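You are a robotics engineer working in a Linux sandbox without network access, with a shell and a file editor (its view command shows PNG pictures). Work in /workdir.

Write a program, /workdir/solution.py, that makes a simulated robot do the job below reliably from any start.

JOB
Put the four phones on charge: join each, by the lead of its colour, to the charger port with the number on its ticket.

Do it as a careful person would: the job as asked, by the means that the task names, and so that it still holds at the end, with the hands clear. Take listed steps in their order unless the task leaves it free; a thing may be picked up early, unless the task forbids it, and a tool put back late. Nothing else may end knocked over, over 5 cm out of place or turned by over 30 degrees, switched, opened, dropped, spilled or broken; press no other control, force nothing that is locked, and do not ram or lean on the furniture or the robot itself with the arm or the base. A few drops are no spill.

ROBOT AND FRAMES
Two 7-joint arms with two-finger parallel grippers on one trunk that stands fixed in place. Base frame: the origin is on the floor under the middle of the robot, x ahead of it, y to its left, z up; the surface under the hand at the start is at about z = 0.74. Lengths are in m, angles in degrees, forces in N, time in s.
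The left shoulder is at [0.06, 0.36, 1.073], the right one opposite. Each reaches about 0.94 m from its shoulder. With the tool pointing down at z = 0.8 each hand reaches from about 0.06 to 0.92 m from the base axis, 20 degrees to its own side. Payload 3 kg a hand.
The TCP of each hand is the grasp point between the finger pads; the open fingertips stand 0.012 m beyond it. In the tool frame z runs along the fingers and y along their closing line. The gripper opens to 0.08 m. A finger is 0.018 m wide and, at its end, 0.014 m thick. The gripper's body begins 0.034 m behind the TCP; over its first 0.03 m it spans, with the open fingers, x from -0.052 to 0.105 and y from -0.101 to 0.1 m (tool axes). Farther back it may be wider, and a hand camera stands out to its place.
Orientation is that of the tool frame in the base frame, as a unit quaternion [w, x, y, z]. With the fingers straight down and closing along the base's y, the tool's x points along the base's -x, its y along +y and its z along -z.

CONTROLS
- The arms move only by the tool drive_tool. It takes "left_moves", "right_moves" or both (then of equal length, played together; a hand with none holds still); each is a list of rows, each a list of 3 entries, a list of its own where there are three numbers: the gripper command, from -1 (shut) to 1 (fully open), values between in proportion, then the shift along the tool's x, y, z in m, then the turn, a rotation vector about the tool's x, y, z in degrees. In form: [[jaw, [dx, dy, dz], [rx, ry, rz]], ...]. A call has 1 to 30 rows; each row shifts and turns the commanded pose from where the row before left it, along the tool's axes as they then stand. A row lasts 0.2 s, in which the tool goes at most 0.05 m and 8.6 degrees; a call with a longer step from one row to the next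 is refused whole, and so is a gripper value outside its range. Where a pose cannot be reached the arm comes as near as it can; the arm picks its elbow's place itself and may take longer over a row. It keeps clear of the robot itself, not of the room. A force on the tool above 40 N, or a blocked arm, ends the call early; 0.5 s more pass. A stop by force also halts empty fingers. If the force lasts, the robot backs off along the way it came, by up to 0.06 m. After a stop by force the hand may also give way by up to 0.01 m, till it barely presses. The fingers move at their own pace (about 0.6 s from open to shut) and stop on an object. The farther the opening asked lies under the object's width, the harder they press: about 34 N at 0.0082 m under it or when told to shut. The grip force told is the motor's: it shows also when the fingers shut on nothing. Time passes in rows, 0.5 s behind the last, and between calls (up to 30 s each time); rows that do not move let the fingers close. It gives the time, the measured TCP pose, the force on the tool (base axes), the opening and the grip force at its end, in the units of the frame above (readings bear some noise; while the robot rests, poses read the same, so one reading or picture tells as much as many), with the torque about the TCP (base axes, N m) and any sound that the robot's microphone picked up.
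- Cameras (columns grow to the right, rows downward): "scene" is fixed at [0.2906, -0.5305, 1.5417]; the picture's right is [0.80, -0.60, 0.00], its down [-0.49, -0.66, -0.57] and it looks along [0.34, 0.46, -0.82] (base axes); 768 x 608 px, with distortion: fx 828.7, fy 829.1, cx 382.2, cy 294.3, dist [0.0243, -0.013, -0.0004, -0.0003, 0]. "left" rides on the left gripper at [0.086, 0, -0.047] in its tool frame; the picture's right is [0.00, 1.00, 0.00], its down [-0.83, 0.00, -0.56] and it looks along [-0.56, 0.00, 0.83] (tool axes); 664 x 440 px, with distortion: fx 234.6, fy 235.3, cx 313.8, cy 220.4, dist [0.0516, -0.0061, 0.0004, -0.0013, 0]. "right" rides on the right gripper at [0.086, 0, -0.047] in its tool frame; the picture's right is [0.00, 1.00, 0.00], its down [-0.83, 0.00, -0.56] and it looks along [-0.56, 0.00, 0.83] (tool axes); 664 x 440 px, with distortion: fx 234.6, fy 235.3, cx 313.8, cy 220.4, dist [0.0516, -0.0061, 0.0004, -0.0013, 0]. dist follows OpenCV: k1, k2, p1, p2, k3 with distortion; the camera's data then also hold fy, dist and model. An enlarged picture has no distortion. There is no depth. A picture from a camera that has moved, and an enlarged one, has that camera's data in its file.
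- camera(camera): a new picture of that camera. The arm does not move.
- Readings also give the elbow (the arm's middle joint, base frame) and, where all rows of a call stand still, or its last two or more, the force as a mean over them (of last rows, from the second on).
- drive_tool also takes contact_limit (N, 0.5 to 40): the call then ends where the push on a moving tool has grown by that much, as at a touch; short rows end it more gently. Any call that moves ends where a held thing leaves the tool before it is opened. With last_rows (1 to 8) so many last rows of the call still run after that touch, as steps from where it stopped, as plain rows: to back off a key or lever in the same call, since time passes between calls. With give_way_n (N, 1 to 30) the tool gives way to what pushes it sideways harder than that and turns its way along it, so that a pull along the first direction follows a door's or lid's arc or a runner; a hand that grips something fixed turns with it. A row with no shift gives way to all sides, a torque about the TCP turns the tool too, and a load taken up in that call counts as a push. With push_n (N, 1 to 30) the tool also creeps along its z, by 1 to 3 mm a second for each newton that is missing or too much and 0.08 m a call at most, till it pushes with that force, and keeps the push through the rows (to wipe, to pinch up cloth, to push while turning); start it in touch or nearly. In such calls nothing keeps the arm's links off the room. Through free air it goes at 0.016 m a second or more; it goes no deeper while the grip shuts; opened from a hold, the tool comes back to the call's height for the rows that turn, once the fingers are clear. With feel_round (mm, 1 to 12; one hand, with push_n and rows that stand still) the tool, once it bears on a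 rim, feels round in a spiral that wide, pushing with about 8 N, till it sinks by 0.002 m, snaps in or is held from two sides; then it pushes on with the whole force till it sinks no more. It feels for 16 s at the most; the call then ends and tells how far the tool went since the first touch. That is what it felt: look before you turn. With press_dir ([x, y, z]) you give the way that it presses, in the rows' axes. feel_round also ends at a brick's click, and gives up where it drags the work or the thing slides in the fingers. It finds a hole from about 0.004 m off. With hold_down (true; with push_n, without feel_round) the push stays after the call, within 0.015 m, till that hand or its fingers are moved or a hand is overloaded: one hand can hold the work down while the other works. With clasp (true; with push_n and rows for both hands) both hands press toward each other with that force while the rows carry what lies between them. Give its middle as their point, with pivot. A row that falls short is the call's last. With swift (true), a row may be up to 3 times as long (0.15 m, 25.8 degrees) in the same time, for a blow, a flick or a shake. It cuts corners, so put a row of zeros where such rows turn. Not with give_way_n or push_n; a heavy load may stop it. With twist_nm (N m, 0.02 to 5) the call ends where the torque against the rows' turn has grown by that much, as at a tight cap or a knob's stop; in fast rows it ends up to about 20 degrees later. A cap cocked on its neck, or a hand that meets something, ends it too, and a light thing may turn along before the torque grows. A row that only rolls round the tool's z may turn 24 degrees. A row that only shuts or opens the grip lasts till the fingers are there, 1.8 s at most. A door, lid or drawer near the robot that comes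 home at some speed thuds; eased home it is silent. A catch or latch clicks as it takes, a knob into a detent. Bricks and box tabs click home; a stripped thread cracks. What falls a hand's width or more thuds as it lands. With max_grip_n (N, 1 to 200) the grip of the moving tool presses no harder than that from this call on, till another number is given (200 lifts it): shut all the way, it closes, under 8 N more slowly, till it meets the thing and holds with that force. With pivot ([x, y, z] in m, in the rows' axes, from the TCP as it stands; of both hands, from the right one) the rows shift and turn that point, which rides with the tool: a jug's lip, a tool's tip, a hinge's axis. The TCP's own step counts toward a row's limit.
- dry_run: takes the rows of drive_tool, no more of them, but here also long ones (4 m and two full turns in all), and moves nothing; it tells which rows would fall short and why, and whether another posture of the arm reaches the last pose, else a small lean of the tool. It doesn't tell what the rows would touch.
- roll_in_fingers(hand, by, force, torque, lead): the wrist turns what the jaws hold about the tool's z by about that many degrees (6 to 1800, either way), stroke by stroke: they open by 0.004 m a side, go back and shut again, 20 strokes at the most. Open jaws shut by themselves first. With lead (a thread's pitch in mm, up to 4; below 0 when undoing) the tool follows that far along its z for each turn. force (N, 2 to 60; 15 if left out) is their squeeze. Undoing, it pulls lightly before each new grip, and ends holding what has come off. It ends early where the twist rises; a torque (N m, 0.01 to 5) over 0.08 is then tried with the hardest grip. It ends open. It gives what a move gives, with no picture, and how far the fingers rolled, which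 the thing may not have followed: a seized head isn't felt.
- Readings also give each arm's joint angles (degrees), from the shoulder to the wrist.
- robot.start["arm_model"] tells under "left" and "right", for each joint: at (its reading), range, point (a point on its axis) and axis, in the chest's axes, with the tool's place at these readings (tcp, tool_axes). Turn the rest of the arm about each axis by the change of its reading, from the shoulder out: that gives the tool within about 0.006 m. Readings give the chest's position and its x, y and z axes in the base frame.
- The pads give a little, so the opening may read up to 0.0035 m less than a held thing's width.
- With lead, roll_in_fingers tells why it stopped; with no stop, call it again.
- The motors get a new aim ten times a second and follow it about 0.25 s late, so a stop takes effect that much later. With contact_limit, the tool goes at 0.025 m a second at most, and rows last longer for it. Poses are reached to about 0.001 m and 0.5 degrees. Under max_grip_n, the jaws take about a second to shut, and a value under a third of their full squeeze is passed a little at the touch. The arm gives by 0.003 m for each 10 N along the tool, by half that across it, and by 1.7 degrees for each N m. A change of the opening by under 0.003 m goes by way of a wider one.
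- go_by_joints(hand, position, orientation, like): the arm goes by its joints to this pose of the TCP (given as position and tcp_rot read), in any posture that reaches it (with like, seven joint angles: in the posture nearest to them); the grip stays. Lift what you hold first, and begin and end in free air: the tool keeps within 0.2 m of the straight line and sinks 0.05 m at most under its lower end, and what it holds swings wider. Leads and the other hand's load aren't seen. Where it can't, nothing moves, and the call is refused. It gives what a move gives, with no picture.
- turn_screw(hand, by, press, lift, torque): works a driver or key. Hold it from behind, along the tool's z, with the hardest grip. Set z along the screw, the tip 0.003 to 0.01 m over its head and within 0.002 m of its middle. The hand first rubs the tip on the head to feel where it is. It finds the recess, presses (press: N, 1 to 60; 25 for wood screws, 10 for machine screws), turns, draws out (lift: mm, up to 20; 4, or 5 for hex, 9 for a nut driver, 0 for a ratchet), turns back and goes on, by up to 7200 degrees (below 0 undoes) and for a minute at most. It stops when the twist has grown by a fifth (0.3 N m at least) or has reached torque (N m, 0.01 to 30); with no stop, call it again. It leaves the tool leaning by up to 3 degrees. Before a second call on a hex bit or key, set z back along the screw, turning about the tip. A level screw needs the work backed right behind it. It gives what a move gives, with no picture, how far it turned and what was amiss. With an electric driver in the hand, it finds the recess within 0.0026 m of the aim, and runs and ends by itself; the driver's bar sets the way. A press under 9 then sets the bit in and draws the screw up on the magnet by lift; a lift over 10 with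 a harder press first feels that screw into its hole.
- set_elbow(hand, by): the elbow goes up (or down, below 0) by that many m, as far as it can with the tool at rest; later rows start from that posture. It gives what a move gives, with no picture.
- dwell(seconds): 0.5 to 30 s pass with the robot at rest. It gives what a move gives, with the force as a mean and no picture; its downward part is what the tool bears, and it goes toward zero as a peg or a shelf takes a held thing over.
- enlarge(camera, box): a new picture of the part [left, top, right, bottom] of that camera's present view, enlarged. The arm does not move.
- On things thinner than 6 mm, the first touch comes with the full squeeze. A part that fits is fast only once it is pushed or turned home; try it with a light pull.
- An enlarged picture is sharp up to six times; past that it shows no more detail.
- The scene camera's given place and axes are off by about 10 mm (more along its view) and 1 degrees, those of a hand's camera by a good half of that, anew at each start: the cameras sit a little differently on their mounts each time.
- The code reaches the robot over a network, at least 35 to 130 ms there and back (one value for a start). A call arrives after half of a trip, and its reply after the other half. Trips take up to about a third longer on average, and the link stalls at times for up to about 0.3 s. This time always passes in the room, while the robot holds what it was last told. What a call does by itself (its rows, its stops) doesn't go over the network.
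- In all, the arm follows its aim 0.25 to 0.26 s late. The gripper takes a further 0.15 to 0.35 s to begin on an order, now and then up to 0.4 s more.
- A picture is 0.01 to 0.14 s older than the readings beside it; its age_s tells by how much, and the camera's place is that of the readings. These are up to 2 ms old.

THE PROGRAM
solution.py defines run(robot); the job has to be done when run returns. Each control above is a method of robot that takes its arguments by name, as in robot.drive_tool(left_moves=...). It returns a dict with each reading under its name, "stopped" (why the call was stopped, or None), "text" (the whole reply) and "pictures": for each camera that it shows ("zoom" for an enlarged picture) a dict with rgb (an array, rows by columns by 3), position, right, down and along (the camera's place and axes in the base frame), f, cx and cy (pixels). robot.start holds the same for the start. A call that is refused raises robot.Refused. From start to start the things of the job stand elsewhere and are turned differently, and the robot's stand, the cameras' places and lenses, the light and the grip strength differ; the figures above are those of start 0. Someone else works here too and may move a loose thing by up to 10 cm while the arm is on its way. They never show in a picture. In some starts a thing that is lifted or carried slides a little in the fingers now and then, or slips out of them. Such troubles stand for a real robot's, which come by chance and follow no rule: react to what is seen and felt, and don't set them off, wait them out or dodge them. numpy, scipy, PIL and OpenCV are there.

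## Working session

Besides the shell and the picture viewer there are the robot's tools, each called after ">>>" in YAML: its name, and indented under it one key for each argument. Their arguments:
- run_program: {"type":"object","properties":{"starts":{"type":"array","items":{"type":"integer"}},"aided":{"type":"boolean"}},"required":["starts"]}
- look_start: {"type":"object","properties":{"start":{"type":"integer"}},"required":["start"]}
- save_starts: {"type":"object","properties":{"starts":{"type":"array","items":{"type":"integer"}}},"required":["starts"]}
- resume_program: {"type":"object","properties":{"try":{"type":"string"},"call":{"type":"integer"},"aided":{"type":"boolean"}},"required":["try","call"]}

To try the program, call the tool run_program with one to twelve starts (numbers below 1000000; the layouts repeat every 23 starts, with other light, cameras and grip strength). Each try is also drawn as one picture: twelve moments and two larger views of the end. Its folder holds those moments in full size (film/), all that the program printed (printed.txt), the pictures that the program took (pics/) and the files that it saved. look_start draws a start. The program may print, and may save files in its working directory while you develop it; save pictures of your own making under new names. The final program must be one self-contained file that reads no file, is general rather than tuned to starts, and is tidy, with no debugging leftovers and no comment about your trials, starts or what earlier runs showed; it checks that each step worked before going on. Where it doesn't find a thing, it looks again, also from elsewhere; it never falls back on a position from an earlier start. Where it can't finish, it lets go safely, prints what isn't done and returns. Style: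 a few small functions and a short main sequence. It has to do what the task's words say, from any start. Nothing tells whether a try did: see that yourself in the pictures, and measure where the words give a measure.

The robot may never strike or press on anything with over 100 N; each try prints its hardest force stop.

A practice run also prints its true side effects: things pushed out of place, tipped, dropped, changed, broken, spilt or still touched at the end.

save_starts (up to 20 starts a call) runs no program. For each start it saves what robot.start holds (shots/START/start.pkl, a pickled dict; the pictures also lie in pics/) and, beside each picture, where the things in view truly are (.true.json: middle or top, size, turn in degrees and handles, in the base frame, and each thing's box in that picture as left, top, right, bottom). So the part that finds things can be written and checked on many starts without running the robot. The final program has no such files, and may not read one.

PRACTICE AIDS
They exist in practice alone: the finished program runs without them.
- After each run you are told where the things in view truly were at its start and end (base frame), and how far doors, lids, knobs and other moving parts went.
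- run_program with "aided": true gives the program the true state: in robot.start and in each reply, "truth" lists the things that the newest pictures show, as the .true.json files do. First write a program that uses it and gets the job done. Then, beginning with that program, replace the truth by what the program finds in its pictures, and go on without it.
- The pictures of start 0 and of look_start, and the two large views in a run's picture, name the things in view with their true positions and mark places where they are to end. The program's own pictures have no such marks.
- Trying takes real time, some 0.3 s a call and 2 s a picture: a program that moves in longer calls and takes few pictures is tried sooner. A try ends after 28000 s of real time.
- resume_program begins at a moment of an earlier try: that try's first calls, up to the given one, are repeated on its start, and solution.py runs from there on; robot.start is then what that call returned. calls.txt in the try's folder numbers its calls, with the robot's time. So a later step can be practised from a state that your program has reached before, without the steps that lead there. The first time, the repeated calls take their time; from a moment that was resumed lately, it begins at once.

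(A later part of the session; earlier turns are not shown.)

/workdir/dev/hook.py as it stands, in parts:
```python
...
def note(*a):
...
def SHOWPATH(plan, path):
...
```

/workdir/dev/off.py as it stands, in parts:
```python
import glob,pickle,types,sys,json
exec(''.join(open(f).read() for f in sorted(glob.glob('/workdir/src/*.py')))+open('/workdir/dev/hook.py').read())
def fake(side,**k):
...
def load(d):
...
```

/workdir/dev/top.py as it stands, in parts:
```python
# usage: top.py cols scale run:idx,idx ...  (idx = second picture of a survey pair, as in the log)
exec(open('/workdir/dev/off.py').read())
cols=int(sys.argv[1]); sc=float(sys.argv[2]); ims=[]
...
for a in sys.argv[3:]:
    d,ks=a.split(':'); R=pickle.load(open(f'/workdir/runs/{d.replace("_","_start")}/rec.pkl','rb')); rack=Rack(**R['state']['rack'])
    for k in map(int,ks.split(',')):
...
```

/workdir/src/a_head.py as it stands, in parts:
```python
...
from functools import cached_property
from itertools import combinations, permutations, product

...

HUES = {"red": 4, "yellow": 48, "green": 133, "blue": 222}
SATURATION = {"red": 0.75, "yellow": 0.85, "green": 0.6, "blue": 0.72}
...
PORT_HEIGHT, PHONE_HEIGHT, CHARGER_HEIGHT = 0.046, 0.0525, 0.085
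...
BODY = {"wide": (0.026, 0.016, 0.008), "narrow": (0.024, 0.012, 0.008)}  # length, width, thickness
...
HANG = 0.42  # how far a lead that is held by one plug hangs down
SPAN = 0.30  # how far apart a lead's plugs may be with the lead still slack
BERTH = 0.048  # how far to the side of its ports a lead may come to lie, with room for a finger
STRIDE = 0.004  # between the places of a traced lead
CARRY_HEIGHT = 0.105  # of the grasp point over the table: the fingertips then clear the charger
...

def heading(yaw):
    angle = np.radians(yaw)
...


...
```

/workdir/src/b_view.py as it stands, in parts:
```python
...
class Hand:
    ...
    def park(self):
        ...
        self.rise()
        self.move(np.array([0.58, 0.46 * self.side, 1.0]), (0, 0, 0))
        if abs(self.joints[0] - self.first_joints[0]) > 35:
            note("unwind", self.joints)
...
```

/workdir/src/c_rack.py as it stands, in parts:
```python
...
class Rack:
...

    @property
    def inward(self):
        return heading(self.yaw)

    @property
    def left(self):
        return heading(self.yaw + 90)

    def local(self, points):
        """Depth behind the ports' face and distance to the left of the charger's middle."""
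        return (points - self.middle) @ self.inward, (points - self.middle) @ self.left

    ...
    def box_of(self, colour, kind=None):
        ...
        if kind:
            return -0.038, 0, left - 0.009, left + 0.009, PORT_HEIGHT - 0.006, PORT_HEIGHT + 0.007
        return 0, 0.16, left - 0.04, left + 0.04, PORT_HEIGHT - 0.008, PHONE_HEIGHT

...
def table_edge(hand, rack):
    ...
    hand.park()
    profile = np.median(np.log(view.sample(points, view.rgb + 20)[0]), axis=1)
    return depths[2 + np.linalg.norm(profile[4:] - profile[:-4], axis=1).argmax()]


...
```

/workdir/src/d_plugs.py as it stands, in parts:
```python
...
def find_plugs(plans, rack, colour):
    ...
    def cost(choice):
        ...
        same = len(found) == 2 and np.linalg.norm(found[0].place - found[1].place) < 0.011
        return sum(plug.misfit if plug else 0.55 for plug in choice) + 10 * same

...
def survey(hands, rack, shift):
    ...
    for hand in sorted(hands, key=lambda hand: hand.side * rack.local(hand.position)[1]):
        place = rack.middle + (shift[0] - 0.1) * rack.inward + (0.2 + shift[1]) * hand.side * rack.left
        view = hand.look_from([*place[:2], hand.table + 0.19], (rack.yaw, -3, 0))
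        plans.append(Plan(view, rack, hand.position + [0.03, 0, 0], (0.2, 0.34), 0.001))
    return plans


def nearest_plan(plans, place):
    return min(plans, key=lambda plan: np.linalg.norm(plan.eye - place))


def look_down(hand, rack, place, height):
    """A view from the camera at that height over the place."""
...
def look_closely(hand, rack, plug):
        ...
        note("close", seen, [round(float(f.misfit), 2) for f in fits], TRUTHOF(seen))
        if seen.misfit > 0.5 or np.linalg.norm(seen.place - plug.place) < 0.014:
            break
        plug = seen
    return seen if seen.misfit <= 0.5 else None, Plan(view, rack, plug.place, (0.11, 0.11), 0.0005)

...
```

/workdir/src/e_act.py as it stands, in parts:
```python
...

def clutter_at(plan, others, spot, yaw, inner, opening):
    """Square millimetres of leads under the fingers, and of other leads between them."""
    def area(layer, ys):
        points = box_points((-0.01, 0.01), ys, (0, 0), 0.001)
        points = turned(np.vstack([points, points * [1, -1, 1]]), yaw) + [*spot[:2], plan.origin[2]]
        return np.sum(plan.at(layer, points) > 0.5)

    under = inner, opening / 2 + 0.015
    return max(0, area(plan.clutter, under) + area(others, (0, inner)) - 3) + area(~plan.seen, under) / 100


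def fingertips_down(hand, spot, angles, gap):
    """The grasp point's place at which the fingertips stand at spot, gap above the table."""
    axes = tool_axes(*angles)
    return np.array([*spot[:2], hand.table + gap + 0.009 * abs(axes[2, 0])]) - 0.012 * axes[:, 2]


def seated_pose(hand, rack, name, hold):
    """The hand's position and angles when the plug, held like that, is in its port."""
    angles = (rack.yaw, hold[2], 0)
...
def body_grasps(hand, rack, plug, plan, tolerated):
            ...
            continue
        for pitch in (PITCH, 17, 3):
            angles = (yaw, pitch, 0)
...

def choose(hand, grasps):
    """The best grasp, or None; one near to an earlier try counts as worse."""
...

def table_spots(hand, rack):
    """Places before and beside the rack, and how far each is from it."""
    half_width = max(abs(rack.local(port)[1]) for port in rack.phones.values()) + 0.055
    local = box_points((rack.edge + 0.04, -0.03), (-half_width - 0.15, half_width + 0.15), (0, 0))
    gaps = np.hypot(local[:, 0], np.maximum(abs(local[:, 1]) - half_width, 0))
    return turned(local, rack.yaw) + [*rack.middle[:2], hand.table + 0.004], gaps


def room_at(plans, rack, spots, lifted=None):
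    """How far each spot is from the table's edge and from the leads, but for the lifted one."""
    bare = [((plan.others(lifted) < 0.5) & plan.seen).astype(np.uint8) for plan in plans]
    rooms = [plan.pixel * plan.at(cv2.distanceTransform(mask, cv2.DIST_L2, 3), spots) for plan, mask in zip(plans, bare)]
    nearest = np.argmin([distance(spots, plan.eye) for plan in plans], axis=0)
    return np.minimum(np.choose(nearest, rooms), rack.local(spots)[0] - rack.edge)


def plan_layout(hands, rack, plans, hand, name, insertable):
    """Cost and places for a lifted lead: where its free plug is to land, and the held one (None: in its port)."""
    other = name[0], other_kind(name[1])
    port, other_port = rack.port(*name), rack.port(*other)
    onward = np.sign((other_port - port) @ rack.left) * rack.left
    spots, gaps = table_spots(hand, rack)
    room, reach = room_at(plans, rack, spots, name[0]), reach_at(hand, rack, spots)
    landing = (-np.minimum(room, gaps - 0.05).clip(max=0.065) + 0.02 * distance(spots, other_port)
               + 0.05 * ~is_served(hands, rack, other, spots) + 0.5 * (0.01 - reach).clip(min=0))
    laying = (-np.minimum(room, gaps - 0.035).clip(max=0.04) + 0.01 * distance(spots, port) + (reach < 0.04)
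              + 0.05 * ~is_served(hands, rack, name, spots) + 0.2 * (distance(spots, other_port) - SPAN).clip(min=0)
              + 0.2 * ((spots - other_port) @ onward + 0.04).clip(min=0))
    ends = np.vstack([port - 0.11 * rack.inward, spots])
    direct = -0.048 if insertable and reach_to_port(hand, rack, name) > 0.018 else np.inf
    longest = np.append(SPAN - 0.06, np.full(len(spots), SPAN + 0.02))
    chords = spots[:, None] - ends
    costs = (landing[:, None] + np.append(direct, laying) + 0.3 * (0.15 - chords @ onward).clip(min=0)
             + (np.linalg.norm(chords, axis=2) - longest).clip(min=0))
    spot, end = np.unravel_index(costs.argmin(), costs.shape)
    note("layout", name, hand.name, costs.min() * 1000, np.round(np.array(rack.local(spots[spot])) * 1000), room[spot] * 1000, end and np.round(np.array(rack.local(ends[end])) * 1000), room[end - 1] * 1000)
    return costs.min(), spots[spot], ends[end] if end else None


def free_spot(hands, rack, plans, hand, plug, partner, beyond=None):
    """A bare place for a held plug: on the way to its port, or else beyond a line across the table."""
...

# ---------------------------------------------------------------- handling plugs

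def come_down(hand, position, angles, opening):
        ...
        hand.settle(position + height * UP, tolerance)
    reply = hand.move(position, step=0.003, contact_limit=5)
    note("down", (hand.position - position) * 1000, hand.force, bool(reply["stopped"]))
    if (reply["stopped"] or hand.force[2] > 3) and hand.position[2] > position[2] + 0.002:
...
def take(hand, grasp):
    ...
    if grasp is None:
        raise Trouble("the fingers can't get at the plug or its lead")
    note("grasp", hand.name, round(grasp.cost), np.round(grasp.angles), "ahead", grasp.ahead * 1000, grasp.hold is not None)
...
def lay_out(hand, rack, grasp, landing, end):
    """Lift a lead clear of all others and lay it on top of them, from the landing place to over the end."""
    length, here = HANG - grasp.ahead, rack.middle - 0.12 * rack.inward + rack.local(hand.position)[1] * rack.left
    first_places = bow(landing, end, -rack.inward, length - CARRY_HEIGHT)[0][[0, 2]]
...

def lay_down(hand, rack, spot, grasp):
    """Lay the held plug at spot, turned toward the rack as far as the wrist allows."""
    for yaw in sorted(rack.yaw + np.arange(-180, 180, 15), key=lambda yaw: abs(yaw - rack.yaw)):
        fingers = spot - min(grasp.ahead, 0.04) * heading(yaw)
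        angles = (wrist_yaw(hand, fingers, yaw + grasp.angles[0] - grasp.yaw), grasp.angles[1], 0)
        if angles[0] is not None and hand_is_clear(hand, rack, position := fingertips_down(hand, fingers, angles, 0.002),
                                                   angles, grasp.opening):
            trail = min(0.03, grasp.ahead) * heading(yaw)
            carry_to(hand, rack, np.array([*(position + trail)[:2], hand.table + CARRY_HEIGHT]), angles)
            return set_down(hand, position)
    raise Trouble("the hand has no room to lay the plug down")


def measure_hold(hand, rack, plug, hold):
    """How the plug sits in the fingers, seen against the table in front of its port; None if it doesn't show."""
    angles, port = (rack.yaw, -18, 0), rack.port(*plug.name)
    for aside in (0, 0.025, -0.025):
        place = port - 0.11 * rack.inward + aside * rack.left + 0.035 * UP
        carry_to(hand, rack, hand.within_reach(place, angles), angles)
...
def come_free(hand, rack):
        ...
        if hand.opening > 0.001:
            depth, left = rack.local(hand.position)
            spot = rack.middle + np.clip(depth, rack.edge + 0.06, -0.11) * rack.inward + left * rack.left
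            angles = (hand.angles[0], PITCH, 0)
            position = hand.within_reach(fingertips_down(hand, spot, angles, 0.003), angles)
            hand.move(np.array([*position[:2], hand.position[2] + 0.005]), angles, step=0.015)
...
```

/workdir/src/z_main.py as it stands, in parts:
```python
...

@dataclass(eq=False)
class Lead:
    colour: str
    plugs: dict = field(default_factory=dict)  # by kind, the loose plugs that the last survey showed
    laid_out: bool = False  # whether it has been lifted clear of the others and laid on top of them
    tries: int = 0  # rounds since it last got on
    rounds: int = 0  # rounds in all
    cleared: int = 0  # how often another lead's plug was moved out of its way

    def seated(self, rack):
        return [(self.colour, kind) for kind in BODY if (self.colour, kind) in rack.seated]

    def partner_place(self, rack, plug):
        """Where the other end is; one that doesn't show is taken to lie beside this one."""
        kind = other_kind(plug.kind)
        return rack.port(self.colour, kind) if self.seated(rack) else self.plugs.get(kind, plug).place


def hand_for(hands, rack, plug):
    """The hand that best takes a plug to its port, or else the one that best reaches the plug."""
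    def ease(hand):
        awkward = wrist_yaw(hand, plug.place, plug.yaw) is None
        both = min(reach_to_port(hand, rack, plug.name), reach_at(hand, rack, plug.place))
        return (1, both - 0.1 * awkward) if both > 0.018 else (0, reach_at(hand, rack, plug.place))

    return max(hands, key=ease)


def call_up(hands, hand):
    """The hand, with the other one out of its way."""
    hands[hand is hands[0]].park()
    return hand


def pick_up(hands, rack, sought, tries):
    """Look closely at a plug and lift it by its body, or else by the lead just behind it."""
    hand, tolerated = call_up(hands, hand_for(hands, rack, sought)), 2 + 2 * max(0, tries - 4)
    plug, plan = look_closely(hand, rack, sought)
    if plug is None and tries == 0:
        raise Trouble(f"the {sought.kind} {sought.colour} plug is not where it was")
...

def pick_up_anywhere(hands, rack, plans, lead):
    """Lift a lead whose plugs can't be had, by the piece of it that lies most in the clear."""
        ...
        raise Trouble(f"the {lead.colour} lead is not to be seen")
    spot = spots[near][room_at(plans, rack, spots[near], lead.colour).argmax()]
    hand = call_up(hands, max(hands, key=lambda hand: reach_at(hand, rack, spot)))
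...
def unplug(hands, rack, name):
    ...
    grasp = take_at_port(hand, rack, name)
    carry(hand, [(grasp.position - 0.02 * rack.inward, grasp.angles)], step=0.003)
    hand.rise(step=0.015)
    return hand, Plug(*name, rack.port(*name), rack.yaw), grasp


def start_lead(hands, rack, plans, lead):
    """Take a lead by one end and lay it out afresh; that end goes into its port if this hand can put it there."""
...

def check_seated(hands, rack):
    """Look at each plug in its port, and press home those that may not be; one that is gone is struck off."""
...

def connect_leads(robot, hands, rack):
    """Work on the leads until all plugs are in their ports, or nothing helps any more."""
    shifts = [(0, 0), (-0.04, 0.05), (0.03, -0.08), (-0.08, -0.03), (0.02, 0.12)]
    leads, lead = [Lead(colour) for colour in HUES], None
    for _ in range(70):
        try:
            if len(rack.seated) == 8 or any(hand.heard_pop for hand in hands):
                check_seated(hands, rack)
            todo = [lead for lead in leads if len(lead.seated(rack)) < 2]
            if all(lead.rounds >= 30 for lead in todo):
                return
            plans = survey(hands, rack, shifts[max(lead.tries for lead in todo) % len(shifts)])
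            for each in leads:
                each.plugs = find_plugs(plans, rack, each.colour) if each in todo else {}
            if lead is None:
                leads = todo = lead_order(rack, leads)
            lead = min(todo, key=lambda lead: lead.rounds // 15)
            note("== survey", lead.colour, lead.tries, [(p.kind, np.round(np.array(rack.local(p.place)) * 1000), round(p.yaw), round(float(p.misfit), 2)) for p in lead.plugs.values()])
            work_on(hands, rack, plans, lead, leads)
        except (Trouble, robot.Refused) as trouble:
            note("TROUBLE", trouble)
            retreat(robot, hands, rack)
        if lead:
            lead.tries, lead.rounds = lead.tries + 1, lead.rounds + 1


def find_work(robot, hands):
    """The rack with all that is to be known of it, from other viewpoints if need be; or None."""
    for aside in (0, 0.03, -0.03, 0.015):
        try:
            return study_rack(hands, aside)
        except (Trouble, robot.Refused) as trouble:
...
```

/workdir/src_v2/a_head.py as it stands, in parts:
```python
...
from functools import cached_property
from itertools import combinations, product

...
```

```bash
cd /workdir && cp -r src src_v4 && python - <<'E'
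import re
def sub(f,a,b,n=1):
    s=open(f).read(); assert s.count(a)>=1,(f,a); open(f,'w').write(s.replace(a,b) if n==0 else s.replace(a,b,n))
def between(f,a,b,new):
    s=open(f).read(); i=s.index(a); j=s.index(b,i) if b else len(s); open(f,'w').write(s[:i]+new+s[j:])
H,V,C,D,E,Z=['src/'+n for n in ('a_head.py','b_view.py','c_rack.py','d_plugs.py','e_act.py','z_main.py')]
sub(H,"BERTH = 0.048  # how far to the side of its ports a lead may come to lie, with room for a finger\n","")
sub(V,"[0.58, 0.46 * self.side, 1.0]","[0.45, 0.46 * self.side, 1.0]")
sub(V,"self.first_joints[0]) > 35","self.first_joints[0]) > 50")
sub(C,"np.log(view.sample(points, view.rgb + 20)[0])","np.log(view.sample(points, view.rgb)[0] + 20)")
sub(C,"PORT_HEIGHT - 0.006, PORT_HEIGHT + 0.007","PORT_HEIGHT - 0.005, PORT_HEIGHT + 0.005")
sub(C,"""    def local(self, points):
""","""    @property
    def half_width(self):
        return max(abs(self.local(port)[1]) for port in self.phones.values()) + 0.055

    def local(self, points):
""")
sub(D,"plug.misfit if plug else 0.55","plug.misfit if plug else 0.47")
sub(D,"(0.2 + shift[1]) * hand.side","(0.235 + shift[1]) * hand.side")
sub(D,"hand.table + 0.19], (rack.yaw, -3, 0))","hand.table + 0.2], (rack.yaw, -3, 0))")
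sub(D,"(0.2, 0.34), 0.001))","(0.2, 0.35), 0.001))")
sub(D,"if seen.misfit > 0.5 or","if seen.misfit > 0.45 or")
sub(D,"seen if seen.misfit <= 0.5 else None, Plan(view, rack, plug.place, (0.11, 0.11), 0.0005)","seen if seen.misfit <= 0.45 else None, Plan(view, rack, plug.place, (0.13, 0.13), 0.0006)")
between(D,"def nearest_plan","def look_down","")

between(E,"def clutter_at","def seated_pose",'''def clutter_at(plan, others, spot, yaw, inner, opening):
    """Square millimetres of leads under the fingers, and of other leads between them."""
    def area(layer, ys):
        points = box_points((-0.01, 0.01), ys, (0, 0), 0.001)
        points = turned(np.vstack([points, points * [1, -1, 1]]), yaw) + [*spot[:2], plan.origin[2]]
        return np.sum(plan.at(layer, points) > 0.5)

    under = inner, opening / 2 + 0.015
    return max(0, area(plan.clutter, under) + area(others, (0, inner)) - 3) + area(~plan.seen, under) / 100


def fingertips_down(hand, spot, angles, opening, gap):
    """The grasp point's place at which the fingertips stand at spot, gap above the table."""
    axes = tool_axes(*angles)
    lowest = np.abs(axes[2, :2]) @ [0.009, opening / 2 + 0.014]
    return np.array([*spot[:2], hand.table + gap + lowest]) - 0.012 * axes[:, 2]


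''')
between(E,"        for pitch in (PITCH, 17, 3):","def choose",'''        for pitch, roll in product((PITCH, 17, 3), (0, 4, -4, 7, -7)):
            angles = (yaw, pitch, roll)
            position = fingertips_down(hand, spot, angles, opening, 0.001)
            if hand_is_clear(hand, rack, position, angles, opening):
                x, _, z = (plug.place - position) @ tool_axes(*angles)
                hold, backward = np.array([x, z, pitch]), abs(turn) > 90
                fit = not backward and can_insert(hand, rack, plug.name, hold)
                cost = (2 * clutter + 30 * skew + 15 * (backward + (not fit)) + abs(pitch - PITCH) / 3 + roll ** 2 / 3
                        + 800 * abs(back - 0.003))
                yield Grasp(position, angles, opening, (0.006, width + 0.0025), yaw - 180 * backward, back,
                            hold if fit else None, cost)


def lead_grasps(hand, rack, colour, plan, path, unseen, tolerated):
    """Ways to take a lead along a path that starts that unseen length behind a plug's middle."""
    others, opening = plan.others(colour), 0.017
    for k in range(4, len(path) - 2):
        spot, along, ahead = path[k], yaw_of(path[k - 2] - path[k + 2]), unseen + k * STRIDE
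        clutter = clutter_at(plan, others, spot, along, 0.0075, opening)
        if int(clutter) > tolerated or rack.local(spot)[0] < rack.edge + 0.008:
            continue
        bend = wrapped(yaw_of(path[max(0, k - 20)] - spot) - along)
        for turn, pitch in product((0, 180), (0, PITCH, 20)):
            angles = (wrist_yaw(hand, spot, along + turn), pitch, 0)
            position = fingertips_down(hand, spot, (along + turn, pitch, 0), opening, 0.0003)
            if angles[0] is not None and hand_is_clear(hand, rack, position, angles, opening):
                cost = 40 + 150 * ahead + turn / 30 + pitch / 2 + 2 * clutter
                yield Grasp(position, angles, opening, (0.001, 0.0056 if ahead > 0.036 else 0.008), angles[0] - turn + bend,
                            ahead, None, cost)


''')
between(E,"def table_spots","# ---------------------------------------------------------------- handling",'''def table_spots(hand, rack):
    """Places before and beside the rack, and how far each is from it."""
    local = box_points((rack.edge + 0.04, -0.05), (-rack.half_width - 0.15, rack.half_width + 0.15), (0, 0))
    gaps = np.hypot(local[:, 0], np.maximum(abs(local[:, 1]) - rack.half_width, 0))
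    return turned(local, rack.yaw) + [*rack.middle[:2], hand.table + 0.004], gaps


def room_at(plans, spots, lifted=None):
    """How far each spot is from the leads, but for the lifted one."""
    bare = [(plan.others(lifted) < 0.5).astype(np.uint8) for plan in plans]
    rooms = [plan.pixel * plan.at(cv2.distanceTransform(mask, cv2.DIST_L2, 3), spots) for plan, mask in zip(plans, bare)]
    return np.choose(np.argmin([distance(spots, plan.eye) for plan in plans], axis=0), rooms)


def before_port(rack, name):
    return rack.port(*name) - 0.11 * rack.inward


def landing_place(hands, rack, plans, hand, name, earlier):
    """Cost and place for a lifted lead's free plug to land, while the held one goes to its port."""
    other, (spots, gaps) = (name[0], other_kind(name[1])), table_spots(hand, rack)
    chords = (spots - before_port(rack, name)) * [1, 1, 0]
    spans = distance(chords, 0)
    overshot = spots + 0.04 * chords / spans[:, None].clip(min=0.01)
    room = np.min([room_at(plans, spots, name[0]), room_at(plans, overshot, name[0]) + 0.015, gaps - 0.05,
                   rack.local(spots)[0] - rack.edge], axis=0)
    costs = (-room.clip(max=0.08) + 0.02 * distance(spots, rack.port(*other)) + 0.03 * ~is_served(hands, rack, other, spots)
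             + (-0.03 - reach_at(hand, rack, spots)).clip(min=0) + 0.3 * (0.17 - spans).clip(min=0)
             + (spans - SPAN + 0.03).clip(min=0) + sum(0.03 * (distance(spots, place) < 0.045) for place in earlier))
    note("layout", name, hand.name, costs.min() * 1000, np.round(np.array(rack.local(spots[costs.argmin()])) * 1000), room[costs.argmin()] * 1000)
    return costs.min(), spots[costs.argmin()]


def free_spot(hands, rack, plans, hand, plug, partner):
    """A bare place for a held plug, from which it can be taken to its port."""
    spots, gaps = table_spots(hand, rack)
    costs = (-room_at(plans, spots).clip(max=0.04) + 0.4 * (0.115 - gaps).clip(min=0) + 0.03 * distance(spots, plug.place)
             + 0.2 * (rack.edge + 0.09 - rack.local(spots)[0]).clip(min=0) + (reach_at(hand, rack, spots) < 0.04)
             + 0.3 * (distance(spots, partner) - SPAN).clip(min=0) + 0.05 * ~is_served(hands, rack, plug.name, spots))
    note("lay", np.round(np.array(rack.local(spots[costs.argmin()])) * 1000))
    return spots[costs.argmin()]


def free_area(rack, plans, hand, colour):
    """The middle of a place with room for a whole lead, beside the rack if that can be."""
    spots = table_spots(hand, rack)[0]
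    depth, left = rack.local(spots)
    costs = (-room_at(plans, spots, colour).clip(max=0.1) - 0.3 * (abs(left) - rack.half_width).clip(0, 0.135)
             + abs(depth - rack.edge - 0.11) + (reach_at(hand, rack, spots) < 0.06) + 0.02 * distance(spots, hand.position))
    note("lay aside", np.round(np.array(rack.local(spots[costs.argmin()])) * 1000))
    return spots[costs.argmin()]


''')
sub(E,"step=0.003, contact_limit=5)\n    note(\"down\"","step=0.0015, contact_limit=5)\n    note(\"down\"")
sub(E,"    length, here = HANG - grasp.ahead, rack.middle - 0.12 * rack.inward","    length, here = max(HANG - grasp.ahead, grasp.ahead), rack.middle - 0.1 * rack.inward")
between(E,"def lay_down","def measure_hold",'''def lay_down(hand, rack, spot, grasp):
    """Lay the held plug at spot, turned toward the rack as far as the wrist allows."""
    for yaw in sorted(rack.yaw + np.arange(-180, 180, 15), key=lambda yaw: abs(yaw - rack.yaw)):
        fingers = spot - min(0.9 * grasp.ahead, 0.07) * heading(yaw)
        angles = (wrist_yaw(hand, fingers, yaw + grasp.angles[0] - grasp.yaw), grasp.angles[1], 0)
        if angles[0] is None:
            continue
        position = fingertips_down(hand, fingers, angles, grasp.opening, 0.002)
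        if hand_is_clear(hand, rack, position, angles, grasp.opening):
            above = position + min(0.02, 0.3 * grasp.ahead) * heading(yaw)
            carry_to(hand, rack, np.array([*above[:2], hand.table + CARRY_HEIGHT]), angles)
            return set_down(hand, position)
    raise Trouble("the hand has no room to lay the plug down")


''')
sub(E,"""    angles, port = (rack.yaw, -18, 0), rack.port(*plug.name)
""","""    angles = (rack.yaw, -18, 0)
""")
sub(E,"place = port - 0.11 * rack.inward + aside","place = before_port(rack, plug.name) + aside")
sub(E,"""            depth, left = rack.local(hand.position)
            spot = rack.middle + np.clip(depth, rack.edge + 0.06, -0.11) * rack.inward + left * rack.left
""","""            spot = rack.middle - 0.115 * rack.inward + rack.local(hand.position)[1] * rack.left
""")
sub(E,"fingertips_down(hand, spot, angles, 0.003)","fingertips_down(hand, spot, angles, hand.opening, 0.003)")

between(Z,"@dataclass(eq=False)","def hand_for",'''@dataclass(eq=False)
class Lead:
    colour: str
    plugs: dict = field(default_factory=dict)  # by kind, the loose plugs that the last survey showed
    landings: list = field(default_factory=list)  # where its free plug has been set down so far
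    put_aside: int = 0  # how often it was laid aside
    tries: int = 0  # rounds since it last got on
    rounds: int = 0  # rounds in all

    def seated(self, rack):
        return [(self.colour, kind) for kind in BODY if (self.colour, kind) in rack.seated]

    def is_far(self, rack):
        """Whether it lies so far from its ports that it has to cross other leads."""
        return any(distance(plug.place, rack.port(*plug.name)) > SPAN for plug in self.plugs.values())

    def is_in_the_way(self, rack, leads):
        """Whether it lies in front of the rack while leads that belong there are still to be done."""
        in_front = any(abs(rack.local(plug.place)[1]) < rack.half_width + 0.035 for plug in self.plugs.values())
        return (in_front and self.is_far(rack) and not self.seated(rack) and self.put_aside < 2
                and any(other.plugs and not other.is_far(rack) for other in leads))

    def covers(self, rack, other):
        """How far the other lead's plugs lie within the stretch that this one will cover."""
        right, left = sorted(rack.local(rack.port(self.colour, kind))[1] for kind in BODY)
        places = [rack.local(plug.place)[1] for plug in other.plugs.values()]
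        return sum(max(0.0, min(place - right, left - place) + 0.05) for place in places)


def next_lead(rack, todo):
    """A lead that is begun or in the way comes first, then those near their ports, the least covering first."""
    def rank(lead):
        covered = sum(lead.covers(rack, other) for other in todo if other is not lead and not other.is_far(rack))
        return lead.rounds // 12, not lead.seated(rack), not lead.is_in_the_way(rack, todo), lead.is_far(rack), covered

    return min(todo, key=rank)


''')
between(Z,"def pick_up(","def pick_up_anywhere",'''def pick_up(hands, rack, sought, tries, strides):
    """Look closely at a plug and lift it by its body, or else by its lead up to so many strides behind it."""
    hand, tolerated = call_up(hands, hand_for(hands, rack, sought)), 2 + 2 * max(0, tries - 4)
    plug, plan = look_closely(hand, rack, sought)
    if plug is None and tries == 0:
        raise Trouble(f"the {sought.kind} {sought.colour} plug is not where it was")
    grasps = list(body_grasps(hand, rack, plug, plan, tolerated)) if plug and not plug.on_edge else []
    plug = plug or sought
    path = trace_lead(plan, plug.colour, plug.place - 0.012 * heading(plug.yaw), plug.yaw + 180)[:strides]
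    SHOWPATH(plan, path)
    grasp = choose(hand, grasps + list(lead_grasps(hand, rack, plug.colour, plan, path, 0.012, tolerated)))
    take(hand, grasp)
    if not -0.003 < hand.opening - BODY[plug.kind][1] < 0.0005:
        grasp.hold = None  # not held by its flat sides
    hand.rise(step=0.015)
    return hand, plug, grasp


''')
sub(Z,"room_at(plans, rack, spots[near], lead.colour)","room_at(plans, spots[near], lead.colour)")
sub(Z,"""grasp.angles)], step=0.003)
""","""grasp.angles)], step=0.003)
    hand.heard_pop = False
""")
between(Z,"def start_lead","def check_seated",'''def take_lead(hands, rack, plans, lead):
    """Get hold of a lead by the end that suits best; later tries go for the other end, or for any part."""
    def cost(plug):
        hand = hand_for(hands, rack, plug)
        direct = reach_to_port(hand, rack, plug.name) > 0.018 and wrist_yaw(hand, plug.place, plug.yaw) is not None
        landing = landing_place(hands, rack, plans, hand, plug.name, lead.landings)[0]
        return landing + 0.1 * (not direct) + 0.02 * (plug.kind == "wide") + 0.3 * max(0, plug.misfit - 0.25)

    if lead.seated(rack):
        return unplug(hands, rack, lead.seated(rack)[0])
    if lead.tries % 5 == 4 or not lead.plugs and lead.tries > 1:
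        return pick_up_anywhere(hands, rack, plans, lead)
    if not lead.plugs:
        raise Trouble(f"no {lead.colour} plug is to be seen")
    plugs = sorted(lead.plugs.values(), key=cost)
    return pick_up(hands, rack, plugs[lead.tries % 5 // 2 % len(plugs)], lead.tries, 40)


def start_lead(hands, rack, plans, lead, in_the_way):
    """Lift a lead clear of all others. The held plug goes into its port, or else the lead is laid aside."""
    hand, plug, grasp = take_lead(hands, rack, plans, lead)
    lead.tries = -1
    if in_the_way or grasp.hold is None:
        lead.put_aside += 1
        middle, partner = free_area(rack, plans, hand, lead.colour), lead.plugs.get(other_kind(plug.kind), plug)
        to_partner = np.copysign(0.035, (partner.place - plug.place) @ heading(plug.yaw + 90)) * rack.left
        lay_out(hand, rack, grasp, middle + to_partner + 0.04 * rack.inward, middle - to_partner)
        return lay_down(hand, rack, middle - to_partner, grasp)
    lead.landings.append(landing_place(hands, rack, plans, hand, plug.name, lead.landings)[1])
    lay_out(hand, rack, grasp, lead.landings[-1], before_port(rack, plug.name))
    if not insert(hand, rack, plug, grasp.hold):
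        lay_down(hand, rack, free_spot(hands, rack, plans, hand, plug, lead.landings[-1]), grasp)


def finish_lead(hands, rack, plans, lead):
    """Put a lead's second plug into its port, or lay it where it can be taken better."""
    if not lead.plugs:
        raise Trouble(f"the loose {lead.colour} plug is not to be seen")
    hand, plug, grasp = pick_up(hands, rack, *lead.plugs.values(), lead.tries, 24)
    if grasp.hold is not None and insert(hand, rack, plug, grasp.hold):
        lead.tries = -1
    else:
        lay_down(hand, rack, free_spot(hands, rack, plans, hand, plug, rack.port(*lead.seated(rack)[0])), grasp)


''')
between(Z,"def connect_leads","def find_work",'''def connect_leads(robot, hands, rack):
    """Work on the leads until all plugs are in their ports, or nothing helps any more."""
    shifts = [(0, 0), (-0.04, 0.05), (0.03, -0.08), (-0.08, -0.03), (0.02, 0.1)]
    leads = [Lead(colour) for colour in HUES]
    for _ in range(70):
        lead = None
        try:
            if len(rack.seated) == 8 or any(hand.heard_pop for hand in hands):
                check_seated(hands, rack)
            todo = [lead for lead in leads if len(lead.seated(rack)) < 2]
            if all(lead.rounds >= 30 for lead in todo):
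                return
            plans = survey(hands, rack, shifts[max(lead.tries for lead in todo) % len(shifts)])
            for lead in todo:
                lead.plugs = find_plugs(plans, rack, lead.colour)
            lead = next_lead(rack, todo)
            note("== survey", lead.colour, lead.tries, [(p.kind, np.round(np.array(rack.local(p.place)) * 1000), round(p.yaw), round(float(p.misfit), 2)) for p in lead.plugs.values()])
            if lead.seated(rack) and lead.tries < 4:
                finish_lead(hands, rack, plans, lead)
            else:
                start_lead(hands, rack, plans, lead, lead.is_in_the_way(rack, todo))
        except (Trouble, robot.Refused) as trouble:
            note("TROUBLE", trouble)
            retreat(robot, hands, rack)
            if lead and isinstance(trouble, NoGrasp):
                lead.tries += 1
        if lead:
            lead.tries, lead.rounds = lead.tries + 1, lead.rounds + 1


''')
sub(H,'''def heading(yaw):''','''class NoGrasp(Trouble):
    """There is no way to get the fingers round a plug or its lead."""


def heading(yaw):''')
sub(E,'raise Trouble("the fingers can\'t get at','raise NoGrasp("the fingers can\'t get at')
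sub(H,'HUES = {"red": 4, "yellow": 48, "green": 133, "blue": 222}','HUES = {"red": 4, "green": 133, "blue": 222, "yellow": 48}')
sub(H,"combinations, permutations, product","combinations, product")
E
sh mk.sh; cat > dev/t20.py <<'E'
exec(open('/workdir/dev/off.py').read())
import time
def load1(R,k):
    r=R['rec'][k-1]; p=dict(r['pic']); p['rgb']=cv2.imdecode(p['rgb'],1)
    return View(p,fake(r['side'],**r['hand']),r['key']=='zoom')
for a in sys.argv[1:]:
    d,k,done=a.split(':'); k=int(k); R=pickle.load(open(f'/workdir/runs/{d.replace("_","_start")}/rec.pkl','rb')); S=R['state']
    rack=Rack(**S['rack']); rack.seated={(c,kk) for c in HUES if c[0] in done for kk in BODY}
    vs=sorted([load1(R,k-1),load1(R,k)],key=lambda v:-v.hand.side); hands=[v.hand for v in vs]
    for h,p in zip(hands,S['ports']): h.ports=p
    plans=[Plan(v,rack,v.hand.position+[0.03,0,0],(0.2,0.35),0.001) for v in vs]
    leads=[Lead(c,find_plugs(plans,rack,c)) for c in HUES if c[0] not in done]
    print(a,'centre',rack.middle[1].round(3),'next',next_lead(rack,leads).colour,[(l.colour,l.is_far(rack),l.is_in_the_way(rack,leads)) for l in leads])
    for l in leads:
        for p in l.plugs.values():
            h=hand_for(hands,rack,p)
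            if reach_to_port(h,rack,p.name)>0.018 and (done or not l.is_far(rack)): landing_place(hands,rack,plans,h,p.name,[])
        if l.is_in_the_way(rack,leads): free_area(rack,plans,h,l.colour)
E
python dev/t20.py 017_3:21: 017_3:56:rg 017_1:21: 017_1:40:rg | cut -c1-170
```

```text
017_3:21: centre -0.04 next blue [('red', False, False), ('green', False, False), ('blue', True, True), ('yellow', True, False)]
layout ('red', 'wide') right -52.47 [-134. 114.] 77.54
layout ('red', 'narrow') left -72.77 [-134. 84.] 77.54
layout ('green', 'wide') right -74.73 [-134. -243.] 77.54
layout ('green', 'narrow') right -72.05 [-134. -84.] 76.71
lay aside [-106. 442.]
017_3:56:rg centre -0.04 next blue [('blue', True, False), ('yellow', True, False)]
layout ('blue', 'wide') left -67.33 [-134. 214.] 77.54
layout ('yellow', 'wide') right -64.48 [-144. 194.] 67.64
017_1:21: centre -0.09 next blue [('red', False, False), ('green', False, False), ('blue', True, True), ('yellow', True, True)]
layout ('red', 'wide') right -36.31 [-163. 224.] 39.71
layout ('red', 'narrow') left -72.34 [-125. 55.] 75.08
layout ('green', 'wide') right -38.57 [-106. -174.] 56.31
layout ('green', 'narrow') right -72.59 [ -69. -412.] 79.94
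lay aside [-106. -442.]
lay aside [-106. -442.]
017_1:40:rg centre -0.09 next blue [('blue', True, False), ('yellow', True, False)]
layout ('blue', 'wide') left -69.69 [-134. 224.] 77.54
layout ('blue', 'narrow') right -70.49 [ -88. -402.] 79.82
layout ('yellow', 'wide') right -40.28 [-163. -273.] 49.26
layout ('yellow', 'narrow') right -46.02 [-163. -25.] 49.38
```

```bash
cd /workdir && cat > dev/ed.py <<'E'
def sub(f,a,b,n=1):
    s=open(f).read(); assert s.count(a)>=1,(f,a); open(f,'w').write(s.replace(a,b) if n==0 else s.replace(a,b,n))
def between(f,a,b,new):
    s=open(f).read(); i=s.index(a); j=s.index(b,i) if b else len(s); open(f,'w').write(s[:i]+new+s[j:])
H,V,C,D,E,Z=['/workdir/src/'+n for n in ('a_head.py','b_view.py','c_rack.py','d_plugs.py','e_act.py','z_main.py')]
E
python - <<'EOF'
exec(open('/workdir/dev/ed.py').read())
sub(Z,'''def pick_up(hands, rack, sought, tries, strides):''','''def pick_up(hand, rack, sought, tries, strides):''')
sub(Z,'''    hand, tolerated = call_up(hands, hand_for(hands, rack, sought)), 2 + 2 * max(0, tries - 4)
''','''    tolerated = 2 + 2 * max(0, tries - 4)
''')
sub(Z,"def take_lead(hands, rack, plans, lead):","def take_lead(hands, rack, plans, lead, in_the_way):")
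sub(Z,'''    def cost(plug):
        hand = hand_for(hands, rack, plug)
        direct''','''    def taker(plug):
        own_side = [hand for hand in hands if hand.side * rack.local(plug.place)[1] >= 0]
        return hand_for(own_side if in_the_way else hands, rack, plug)

    def cost(plug):
        hand = taker(plug)
        direct''')
sub(Z,'''    plugs = sorted(lead.plugs.values(), key=cost)
    return pick_up(hands, rack, plugs[lead.tries % 5 // 2 % len(plugs)], lead.tries, 40)''','''    plug = sorted(lead.plugs.values(), key=cost)[lead.tries % 5 // 2 % len(lead.plugs)]
    return pick_up(call_up(hands, taker(plug)), rack, plug, lead.tries, 40)''')
sub(Z,"take_lead(hands, rack, plans, lead)\n","take_lead(hands, rack, plans, lead, in_the_way)\n")
sub(Z,'''    hand, plug, grasp = pick_up(hands, rack, *lead.plugs.values(), lead.tries, 24)
''','''    sought, = lead.plugs.values()
    hand, plug, grasp = pick_up(call_up(hands, hand_for(hands, rack, sought)), rack, sought, lead.tries, 24)
''')
EOF
sh mk.sh; cat > sm.sh <<'E'
#!/bin/sh
# short story of a run: sm.sh rundir [fromcall] [tocall]
./lg.sh $1 "survey|TROUBLE|TEXT|STOP|push|END|grasp|lay|pressed|unwound|CRASH" 170 | awk -F'[[ ]' -v a=${2:-0} -v b=${3:-9999} '$2>=a && $2<=b' | sed -E 's/== survey/==/; s/ ahead 3 / /; s/\.([] ,])/\1/g; s/narrow/n/g; s/wide/w/g; s/the fingers //; s/grasp (.)[a-z]* /\1 /; s/push .*True.*/IN/; s/push .*False.*/MISS/; s/layout [a-z]+,(.) [a-z]+ [-0-9.]+ (\[.*\]).*/L\1 \2/; s/([0-9]{2})\.[0-9]+/\1/g; s/ True//; s/,0\]/]/; s/unwound.*/unw/; s/cant get at.*/NOGRASP/; s/ +\]/]/g' | awk '/==/{printf "\n%s", $0; k=0; next}{sub(/^\[[0-9]+ p[0-9]+\] /,""); if ($0 ~ /^L[nw] / && !k) next; k=1; printf " | %s", $0}' | cut -c1-200; echo
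E
cat > st.sh <<'E'
#!/bin/sh
# one line per run
for d in runs/$1_*; do echo "$d rounds $(grep -c '== survey' $d/log.txt) troubles $(grep -c TROUBLE $d/log.txt) pops $(grep -c 'heard: .*pop' $d/log.txt) miss $(grep push $d/log.txt | grep -c False) pressed $(grep -c pressed $d/log.txt) stops $(grep -c STOPPED $d/log.txt) $(grep END $d/log.txt | cut -c1-100)"; done
E
chmod +x st.sh
```

```text
(no output)
```

>>> run_program:
  starts: [0,1,3,10]
  aided: true

```text
start 0: the program ran to its end; ended at 716 s after 406 calls; force stops 0; side effects: none; picture: runs/018_start0/film.png
truly, at the start (base frame, m): red charging lead middle [0.616, 0.138, 0.742]; wide red plug middle [0.699, 0.113, 0.744], turned -126.0 degrees; narrow red plug middle [0.665, 0.067, 0.744], turned -126.0 degrees; yellow charging lead middle [0.597, -0.253, 0.743]; wide yellow plug middle [0.691, -0.257, 0.745], turned -111.0 degrees; narrow yellow plug middle [0.656, -0.311, 0.744], turned -113.0 degrees; blue charging lead middle [0.56, 0.287, 0.741]; wide blue plug middle [0.647, 0.289, 0.744], turned -107.0 degrees; narrow blue plug middle [0.63, 0.236, 0.744], turned -107.0 degrees; green charging lead middle [0.594, -0.161, 0.743]; wide green plug middle [0.632, -0.088, 0.744], turned -53.0 degrees; narrow green plug middle [0.688, -0.13, 0.744], turned -56.0 degrees
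truly, at the end (base frame, m): red charging lead middle [0.672, 0.055, 0.767]; wide red plug middle [0.747, -0.022, 0.786], turned 90.0 degrees; narrow red plug middle [0.747, 0.206, 0.786], turned -90.0 degrees; yellow charging lead middle [0.66, 0.029, 0.765]; wide yellow plug middle [0.747, -0.058, 0.786], turned 90.0 degrees; narrow yellow plug middle [0.747, 0.103, 0.786], turned 90.0 degrees; blue charging lead middle [0.727, -0.13, 0.791]; wide blue plug middle [0.746, 0.013, 0.787], turned -88.0 degrees; narrow blue plug middle [0.747, -0.183, 0.785], turned 90.0 degrees; green charging lead middle [0.662, -0.195, 0.757]; wide green plug middle [0.747, -0.094, 0.786], turned -90.0 degrees; narrow green plug middle [0.747, -0.287, 0.786], turned -90.0 degrees

start 1: the program ran to its end; ended at 744 s after 421 calls; force stops 0; side effects: none; picture: runs/018_start1/film.png
truly, at the start (base frame, m): red charging lead middle [0.616, -0.012, 0.743]; wide red plug middle [0.697, 0.021, 0.744], turned -87.0 degrees; narrow red plug middle [0.699, -0.035, 0.744], turned -87.0 degrees; yellow charging lead middle [0.561, -0.364, 0.741]; wide yellow plug middle [0.648, -0.359, 0.744], turned -107.0 degrees; narrow yellow plug middle [0.632, -0.413, 0.744], turned -106.0 degrees; blue charging lead middle [0.589, 0.124, 0.743]; wide blue plug middle [0.667, 0.164, 0.744], turned -83.0 degrees; narrow blue plug middle [0.673, 0.108, 0.745], turned -83.0 degrees; green charging lead middle [0.574, -0.212, 0.743]; wide green plug middle [0.665, -0.179, 0.744], turned -86.0 degrees; narrow green plug middle [0.653, -0.249, 0.744], turned -95.0 degrees
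truly, at the end (base frame, m): red charging lead middle [0.674, 0.006, 0.769]; wide red plug middle [0.747, -0.072, 0.786], turned 90.0 degrees; narrow red plug middle [0.747, 0.157, 0.786], turned -90.0 degrees; yellow charging lead middle [0.701, -0.065, 0.802]; wide yellow plug middle [0.747, -0.108, 0.786], turned -90.0 degrees; narrow yellow plug middle [0.747, 0.053, 0.786], turned 90.0 degrees; blue charging lead middle [0.667, -0.14, 0.794]; wide blue plug middle [0.747, -0.036, 0.786], turned 90.0 degrees; narrow blue plug middle [0.747, -0.233, 0.786], turned 90.0 degrees; green charging lead middle [0.661, -0.243, 0.756]; wide green plug middle [0.747, -0.145, 0.786], turned -86.0 degrees; narrow green plug middle [0.747, -0.337, 0.786], turned -90.0 degrees

start 3: the program ran to its end; ended at 1234 s after 785 calls; force stops 0; side effects: none; picture: runs/018_start3/film.png
truly, at the start (base frame, m): red charging lead middle [0.601, 0.048, 0.742]; wide red plug middle [0.684, 0.023, 0.744], turned -126.0 degrees; narrow red plug middle [0.651, -0.022, 0.744], turned -126.0 degrees; yellow charging lead middle [0.703, -0.457, 0.742]; wide yellow plug middle [0.759, -0.391, 0.744], turned -59.0 degrees; narrow yellow plug middle [0.788, -0.438, 0.744], turned -59.0 degrees; blue charging lead middle [0.632, 0.269, 0.742]; wide blue plug middle [0.717, 0.283, 0.744], turned -99.0 degrees; narrow blue plug middle [0.708, 0.228, 0.744], turned -99.0 degrees; green charging lead middle [0.619, -0.15, 0.742]; wide green plug middle [0.689, -0.099, 0.744], turned -72.0 degrees; narrow green plug middle [0.706, -0.152, 0.744], turned -72.0 degrees
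truly, at the end (base frame, m): red charging lead middle [0.669, 0.059, 0.765]; wide red plug middle [0.747, -0.022, 0.786], turned 90.0 degrees; narrow red plug middle [0.747, 0.207, 0.786], turned -90.0 degrees; yellow charging lead middle [0.665, 0.027, 0.786]; wide yellow plug middle [0.747, -0.058, 0.786], turned -90.0 degrees; narrow yellow plug middle [0.747, 0.103, 0.785], turned 90.0 degrees; blue charging lead middle [0.711, -0.119, 0.8]; wide blue plug middle [0.746, 0.013, 0.787], turned -87.0 degrees; narrow blue plug middle [0.746, -0.182, 0.787], turned 87.0 degrees; green charging lead middle [0.662, -0.193, 0.756]; wide green plug middle [0.747, -0.094, 0.786], turned -90.0 degrees; narrow green plug middle [0.747, -0.287, 0.786], turned -90.0 degrees

start 10: the program ran to its end; ended at 908 s after 509 calls; force stops 0; side effects: none; picture: runs/018_start10/film.png
truly, at the start (base frame, m): red charging lead middle [0.584, 0.087, 0.742]; wide red plug middle [0.67, 0.072, 0.744], turned -119.0 degrees; narrow red plug middle [0.643, 0.023, 0.744], turned -119.0 degrees; yellow charging lead middle [0.595, -0.285, 0.743]; wide yellow plug middle [0.689, -0.29, 0.748], turned -108.0 degrees; narrow yellow plug middle [0.658, -0.334, 0.744], turned -109.0 degrees; blue charging lead middle [0.556, 0.175, 0.742]; wide blue plug middle [0.614, 0.237, 0.744], turned -60.0 degrees; narrow blue plug middle [0.642, 0.194, 0.744], turned -62.0 degrees; green charging lead middle [0.664, -0.22, 0.742]; wide green plug middle [0.744, -0.185, 0.744], turned -85.0 degrees; narrow green plug middle [0.748, -0.241, 0.744], turned -85.0 degrees
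truly, at the end (base frame, m): red charging lead middle [0.669, 0.124, 0.774]; wide red plug middle [0.747, -0.022, 0.786], turned -90.0 degrees; narrow red plug middle [0.747, 0.207, 0.786], turned 90.0 degrees; yellow charging lead middle [0.699, -0.015, 0.8]; wide yellow plug middle [0.747, -0.059, 0.786], turned -90.0 degrees; narrow yellow plug middle [0.747, 0.102, 0.786], turned 90.0 degrees; blue charging lead middle [0.672, -0.109, 0.789]; wide blue plug middle [0.747, 0.013, 0.786], turned 90.0 degrees; narrow blue plug middle [0.747, -0.183, 0.786], turned 90.0 degrees; green charging lead middle [0.662, -0.194, 0.755]; wide green plug middle [0.747, -0.095, 0.785], turned -88.0 degrees; narrow green plug middle [0.747, -0.287, 0.786], turned -91.0 degrees
```

```bash
cd /workdir; ./st.sh 018; for s in 0 1 10; do ./sm.sh runs/018_start$s | cut -c1-150; done
```

```text
runs/018_start0 rounds 11 troubles 0 pops 0 miss 0 pressed 1 stops 0 [406 716s p68] END 8 set()
runs/018_start1 rounds 12 troubles 1 pops 0 miss 0 pressed 0 stops 1 [421 744s p71] END 8 set()
runs/018_start10 rounds 18 troubles 7 pops 1 miss 0 pressed 0 stops 0 [509 908s p87] END 8 set()
runs/018_start3 rounds 21 troubles 6 pops 3 miss 10 pressed 2 stops 0 [785 1234s p125] END 8 set()

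[68 p21] == yellow 0 [w,[-68,-216],-20,.16,n,[-102,-272],-22,.18] | r 0 [-21 10] | lay aside [-106 -442]
[94 p24] == blue 0 [w,[-113,328],-20,.15,n,[-129,275],-16,.16] | l 0 [-18 10] | lay aside [-106 442]
[121 p27] == red 0 [w,[-60,152],-36,.14,n,[-93,107],-34,.15] | l 0 [-36 10] | Ln [-134 65] | IN
[151 p31] == red 0 [w,[-161,61],-51,.16] | r 0 [-51 10] | IN
[176 p35] == green 0 [w,[-117,-52],81,.17,n,[-63,-93],69,.18] | r 14 [56 3 -4] | Ln [-134 -84] | IN
[206 p39] == green 0 [w,[-99,-125],51,.16] | r 0 [52 10] | IN
[230 p43] == blue 0 [w,[-103,482],-24,.15,n,[-66,411],-4,.17] | l 0 [-6 10] | Lw [-134 214] | IN
[263 p47] == blue 0 [n,[-143,224],64,.15] | r 0 [64 10] | IN
[290 p51] == yellow 0 [w,[-97,-436],36,.16,n,[-66,-474],-6,.15] | r 2 [38 10] ahead 0 | Lw [-134 204] | IN
[323 p55] == yellow 0 [n,[-111,164],75,.16] | l 47 [24] ahead 48 False | lay [-116 223]
[344 p58] == yellow 1 [n,[-188,253],94,.24] | l 9 [81 10] ahead 0 | IN | r 0 [- 10] | pressed blue,n .011 [.296 .046 .896] | END 8 set


[68 p21] == blue 0 [w,[-93,254],6,.17,n,[-86,198],8,.19] | l 0 [6 10] | lay aside [-106 442]
[94 p24] == yellow 0 [w,[-112,-269],-18,.23,n,[-126,-322],-16,.24] | r 0 [-17 10] | TEXT [heard: thud] | lay aside [-106 -442] | STOPPED stopped in ro
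[116 p27] == yellow 0 [w,[-106,-289],-26,.19,n,[-127,-322],-15,.24] | r 0 [-26 10] | lay aside [-106 -442]
[142 p30] == red 0 [w,[-93,208],2,.15,n,[-52,63],-46,.17] | l 12 [-36 10 4] | Ln [-134 65] | IN
[172 p34] == red 0 [w,[-138,52],-42,.15] | r 0 [-42 10] | IN
[198 p38] == green 0 [w,[-94,-89],3,.18,n,[-106,-159],-3,.2] | r 0 [-5 10] | Ln [-134 -84] | IN
[227 p42] == green 0 [w,[-107,-67],76,.2] | r 0 [78 10] | IN
[252 p46] == blue 0 [w,[-87,449],45,.19,n,[-44,436],16,.18] | unw | l 44 [54] ahead 28 False | lay aside [-106 442]
[278 p49] == blue 0 [w,[-106,484],74,.16,n,[-62,387],22,.24] | l 0 [74 10] | Lw [-134 223] | IN
[307 p53] == blue 0 [n,[-128,200],56,.19] | r 0 [57 10] | IN
[334 p57] == yellow 0 [w,[-96,-432],46,.17,n,[-63,-464],-3,.16] | r 0 [-2 10] | Ln [-134 263] | IN
[366 p61] == yellow 0 [w,[-143,269],18,.3] | r 0 [20 10] | IN | END 8 set


[68 p21] == blue 0 [w,[-146,277],30,.12,n,[-117,235],28,.14] | l 0 [32 10] | lay aside [-106 442]
[94 p24] == yellow 0 [w,[-68,-251],-18,.16,n,[-101,-295],-18,.17] | r 46 [-25] ahead 28 False | lay aside [-106 -442]
[121 p27] == red 0 [w,[-89,112],-28,.11,n,[-115,62],-30,.12] | TEXT [left hand out of reach,approached as far as the arm can: row 5 row 5: joint 1 at 
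[131 p29] == red 1 [w,[-89,112],-27,.12,n,[-115,62],-30,.13] | TEXT [left hand out of reach,approached as far as the arm can: row 7 row 7: joint 1 at 
[141 p31] == red 2 [w,[-90,112],-30,.12,n,[-115,62],-27,.14] | r 0 [-28 10] | Lw [-134 244] | IN
[172 p35] == red 0 [n,[-131,237],58,.13] | l 0 [57 10] | IN
[196 p39] == green 0 [w,[-15,-145],6,.16,n,[-9,-201],4,.18] | r 7 [4 17] ahead 9 | Ln [-134 -55] | IN
[226 p43] == green 0 [w,[-107,-167],42,.15] | r 2 [42 17] | IN
[251 p47] == blue 0 [w,[-104,483],-24,.14,n,[-67,419],-3,.15] | l 0 [-6 10] | Lw [-163 -164] | TEXT [left hand out of reach,approached as far as the a
[276 p50] == blue 0 [w,[-161,-30],-105,.23,n,[-138,-62],-118,.19] | TEXT [left hand out of reach,approached as far as the arm can: row 6 row 6: joint 
[287 p52] == blue 1 [w,[-160,-24],-106,.25,n,[-137,-61],-120,.21] | l 0 [-105 10] | Lw [-172 -114] | IN
[319 p56] == blue 0 [n,[-184,-109],-42,.33] | TROUBLE NOGRASP
[331 p59] == blue 2 [n,[-192,-105],147,.34] | TROUBLE NOGRASP
[343 p62] == blue 4 [n,[-184,-107],-39,.3] | l 0 [- 10] | TEXT [heard: pop] | Lw [-172 214] | IN
[371 p65] == blue 0 [n,[-170,190],68,.13] | r 0 [69 10] | IN
[395 p69] == yellow 0 [w,[-103,-428],63,.27,n,[-40,-472],-3,.16] | r 6 [81 10] | Lw [-163 144] | lay [-116 5]
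[425 p73] == yellow 0 [w,[-114,3],9,.13,n,[-137,105],48,.17] | l 0 [51 10] | Ln [-116 363] | IN
[456 p77] == yellow 0 [w,[-111,368],38,.14] | l 0 [36 10] | IN | END 8 set
```

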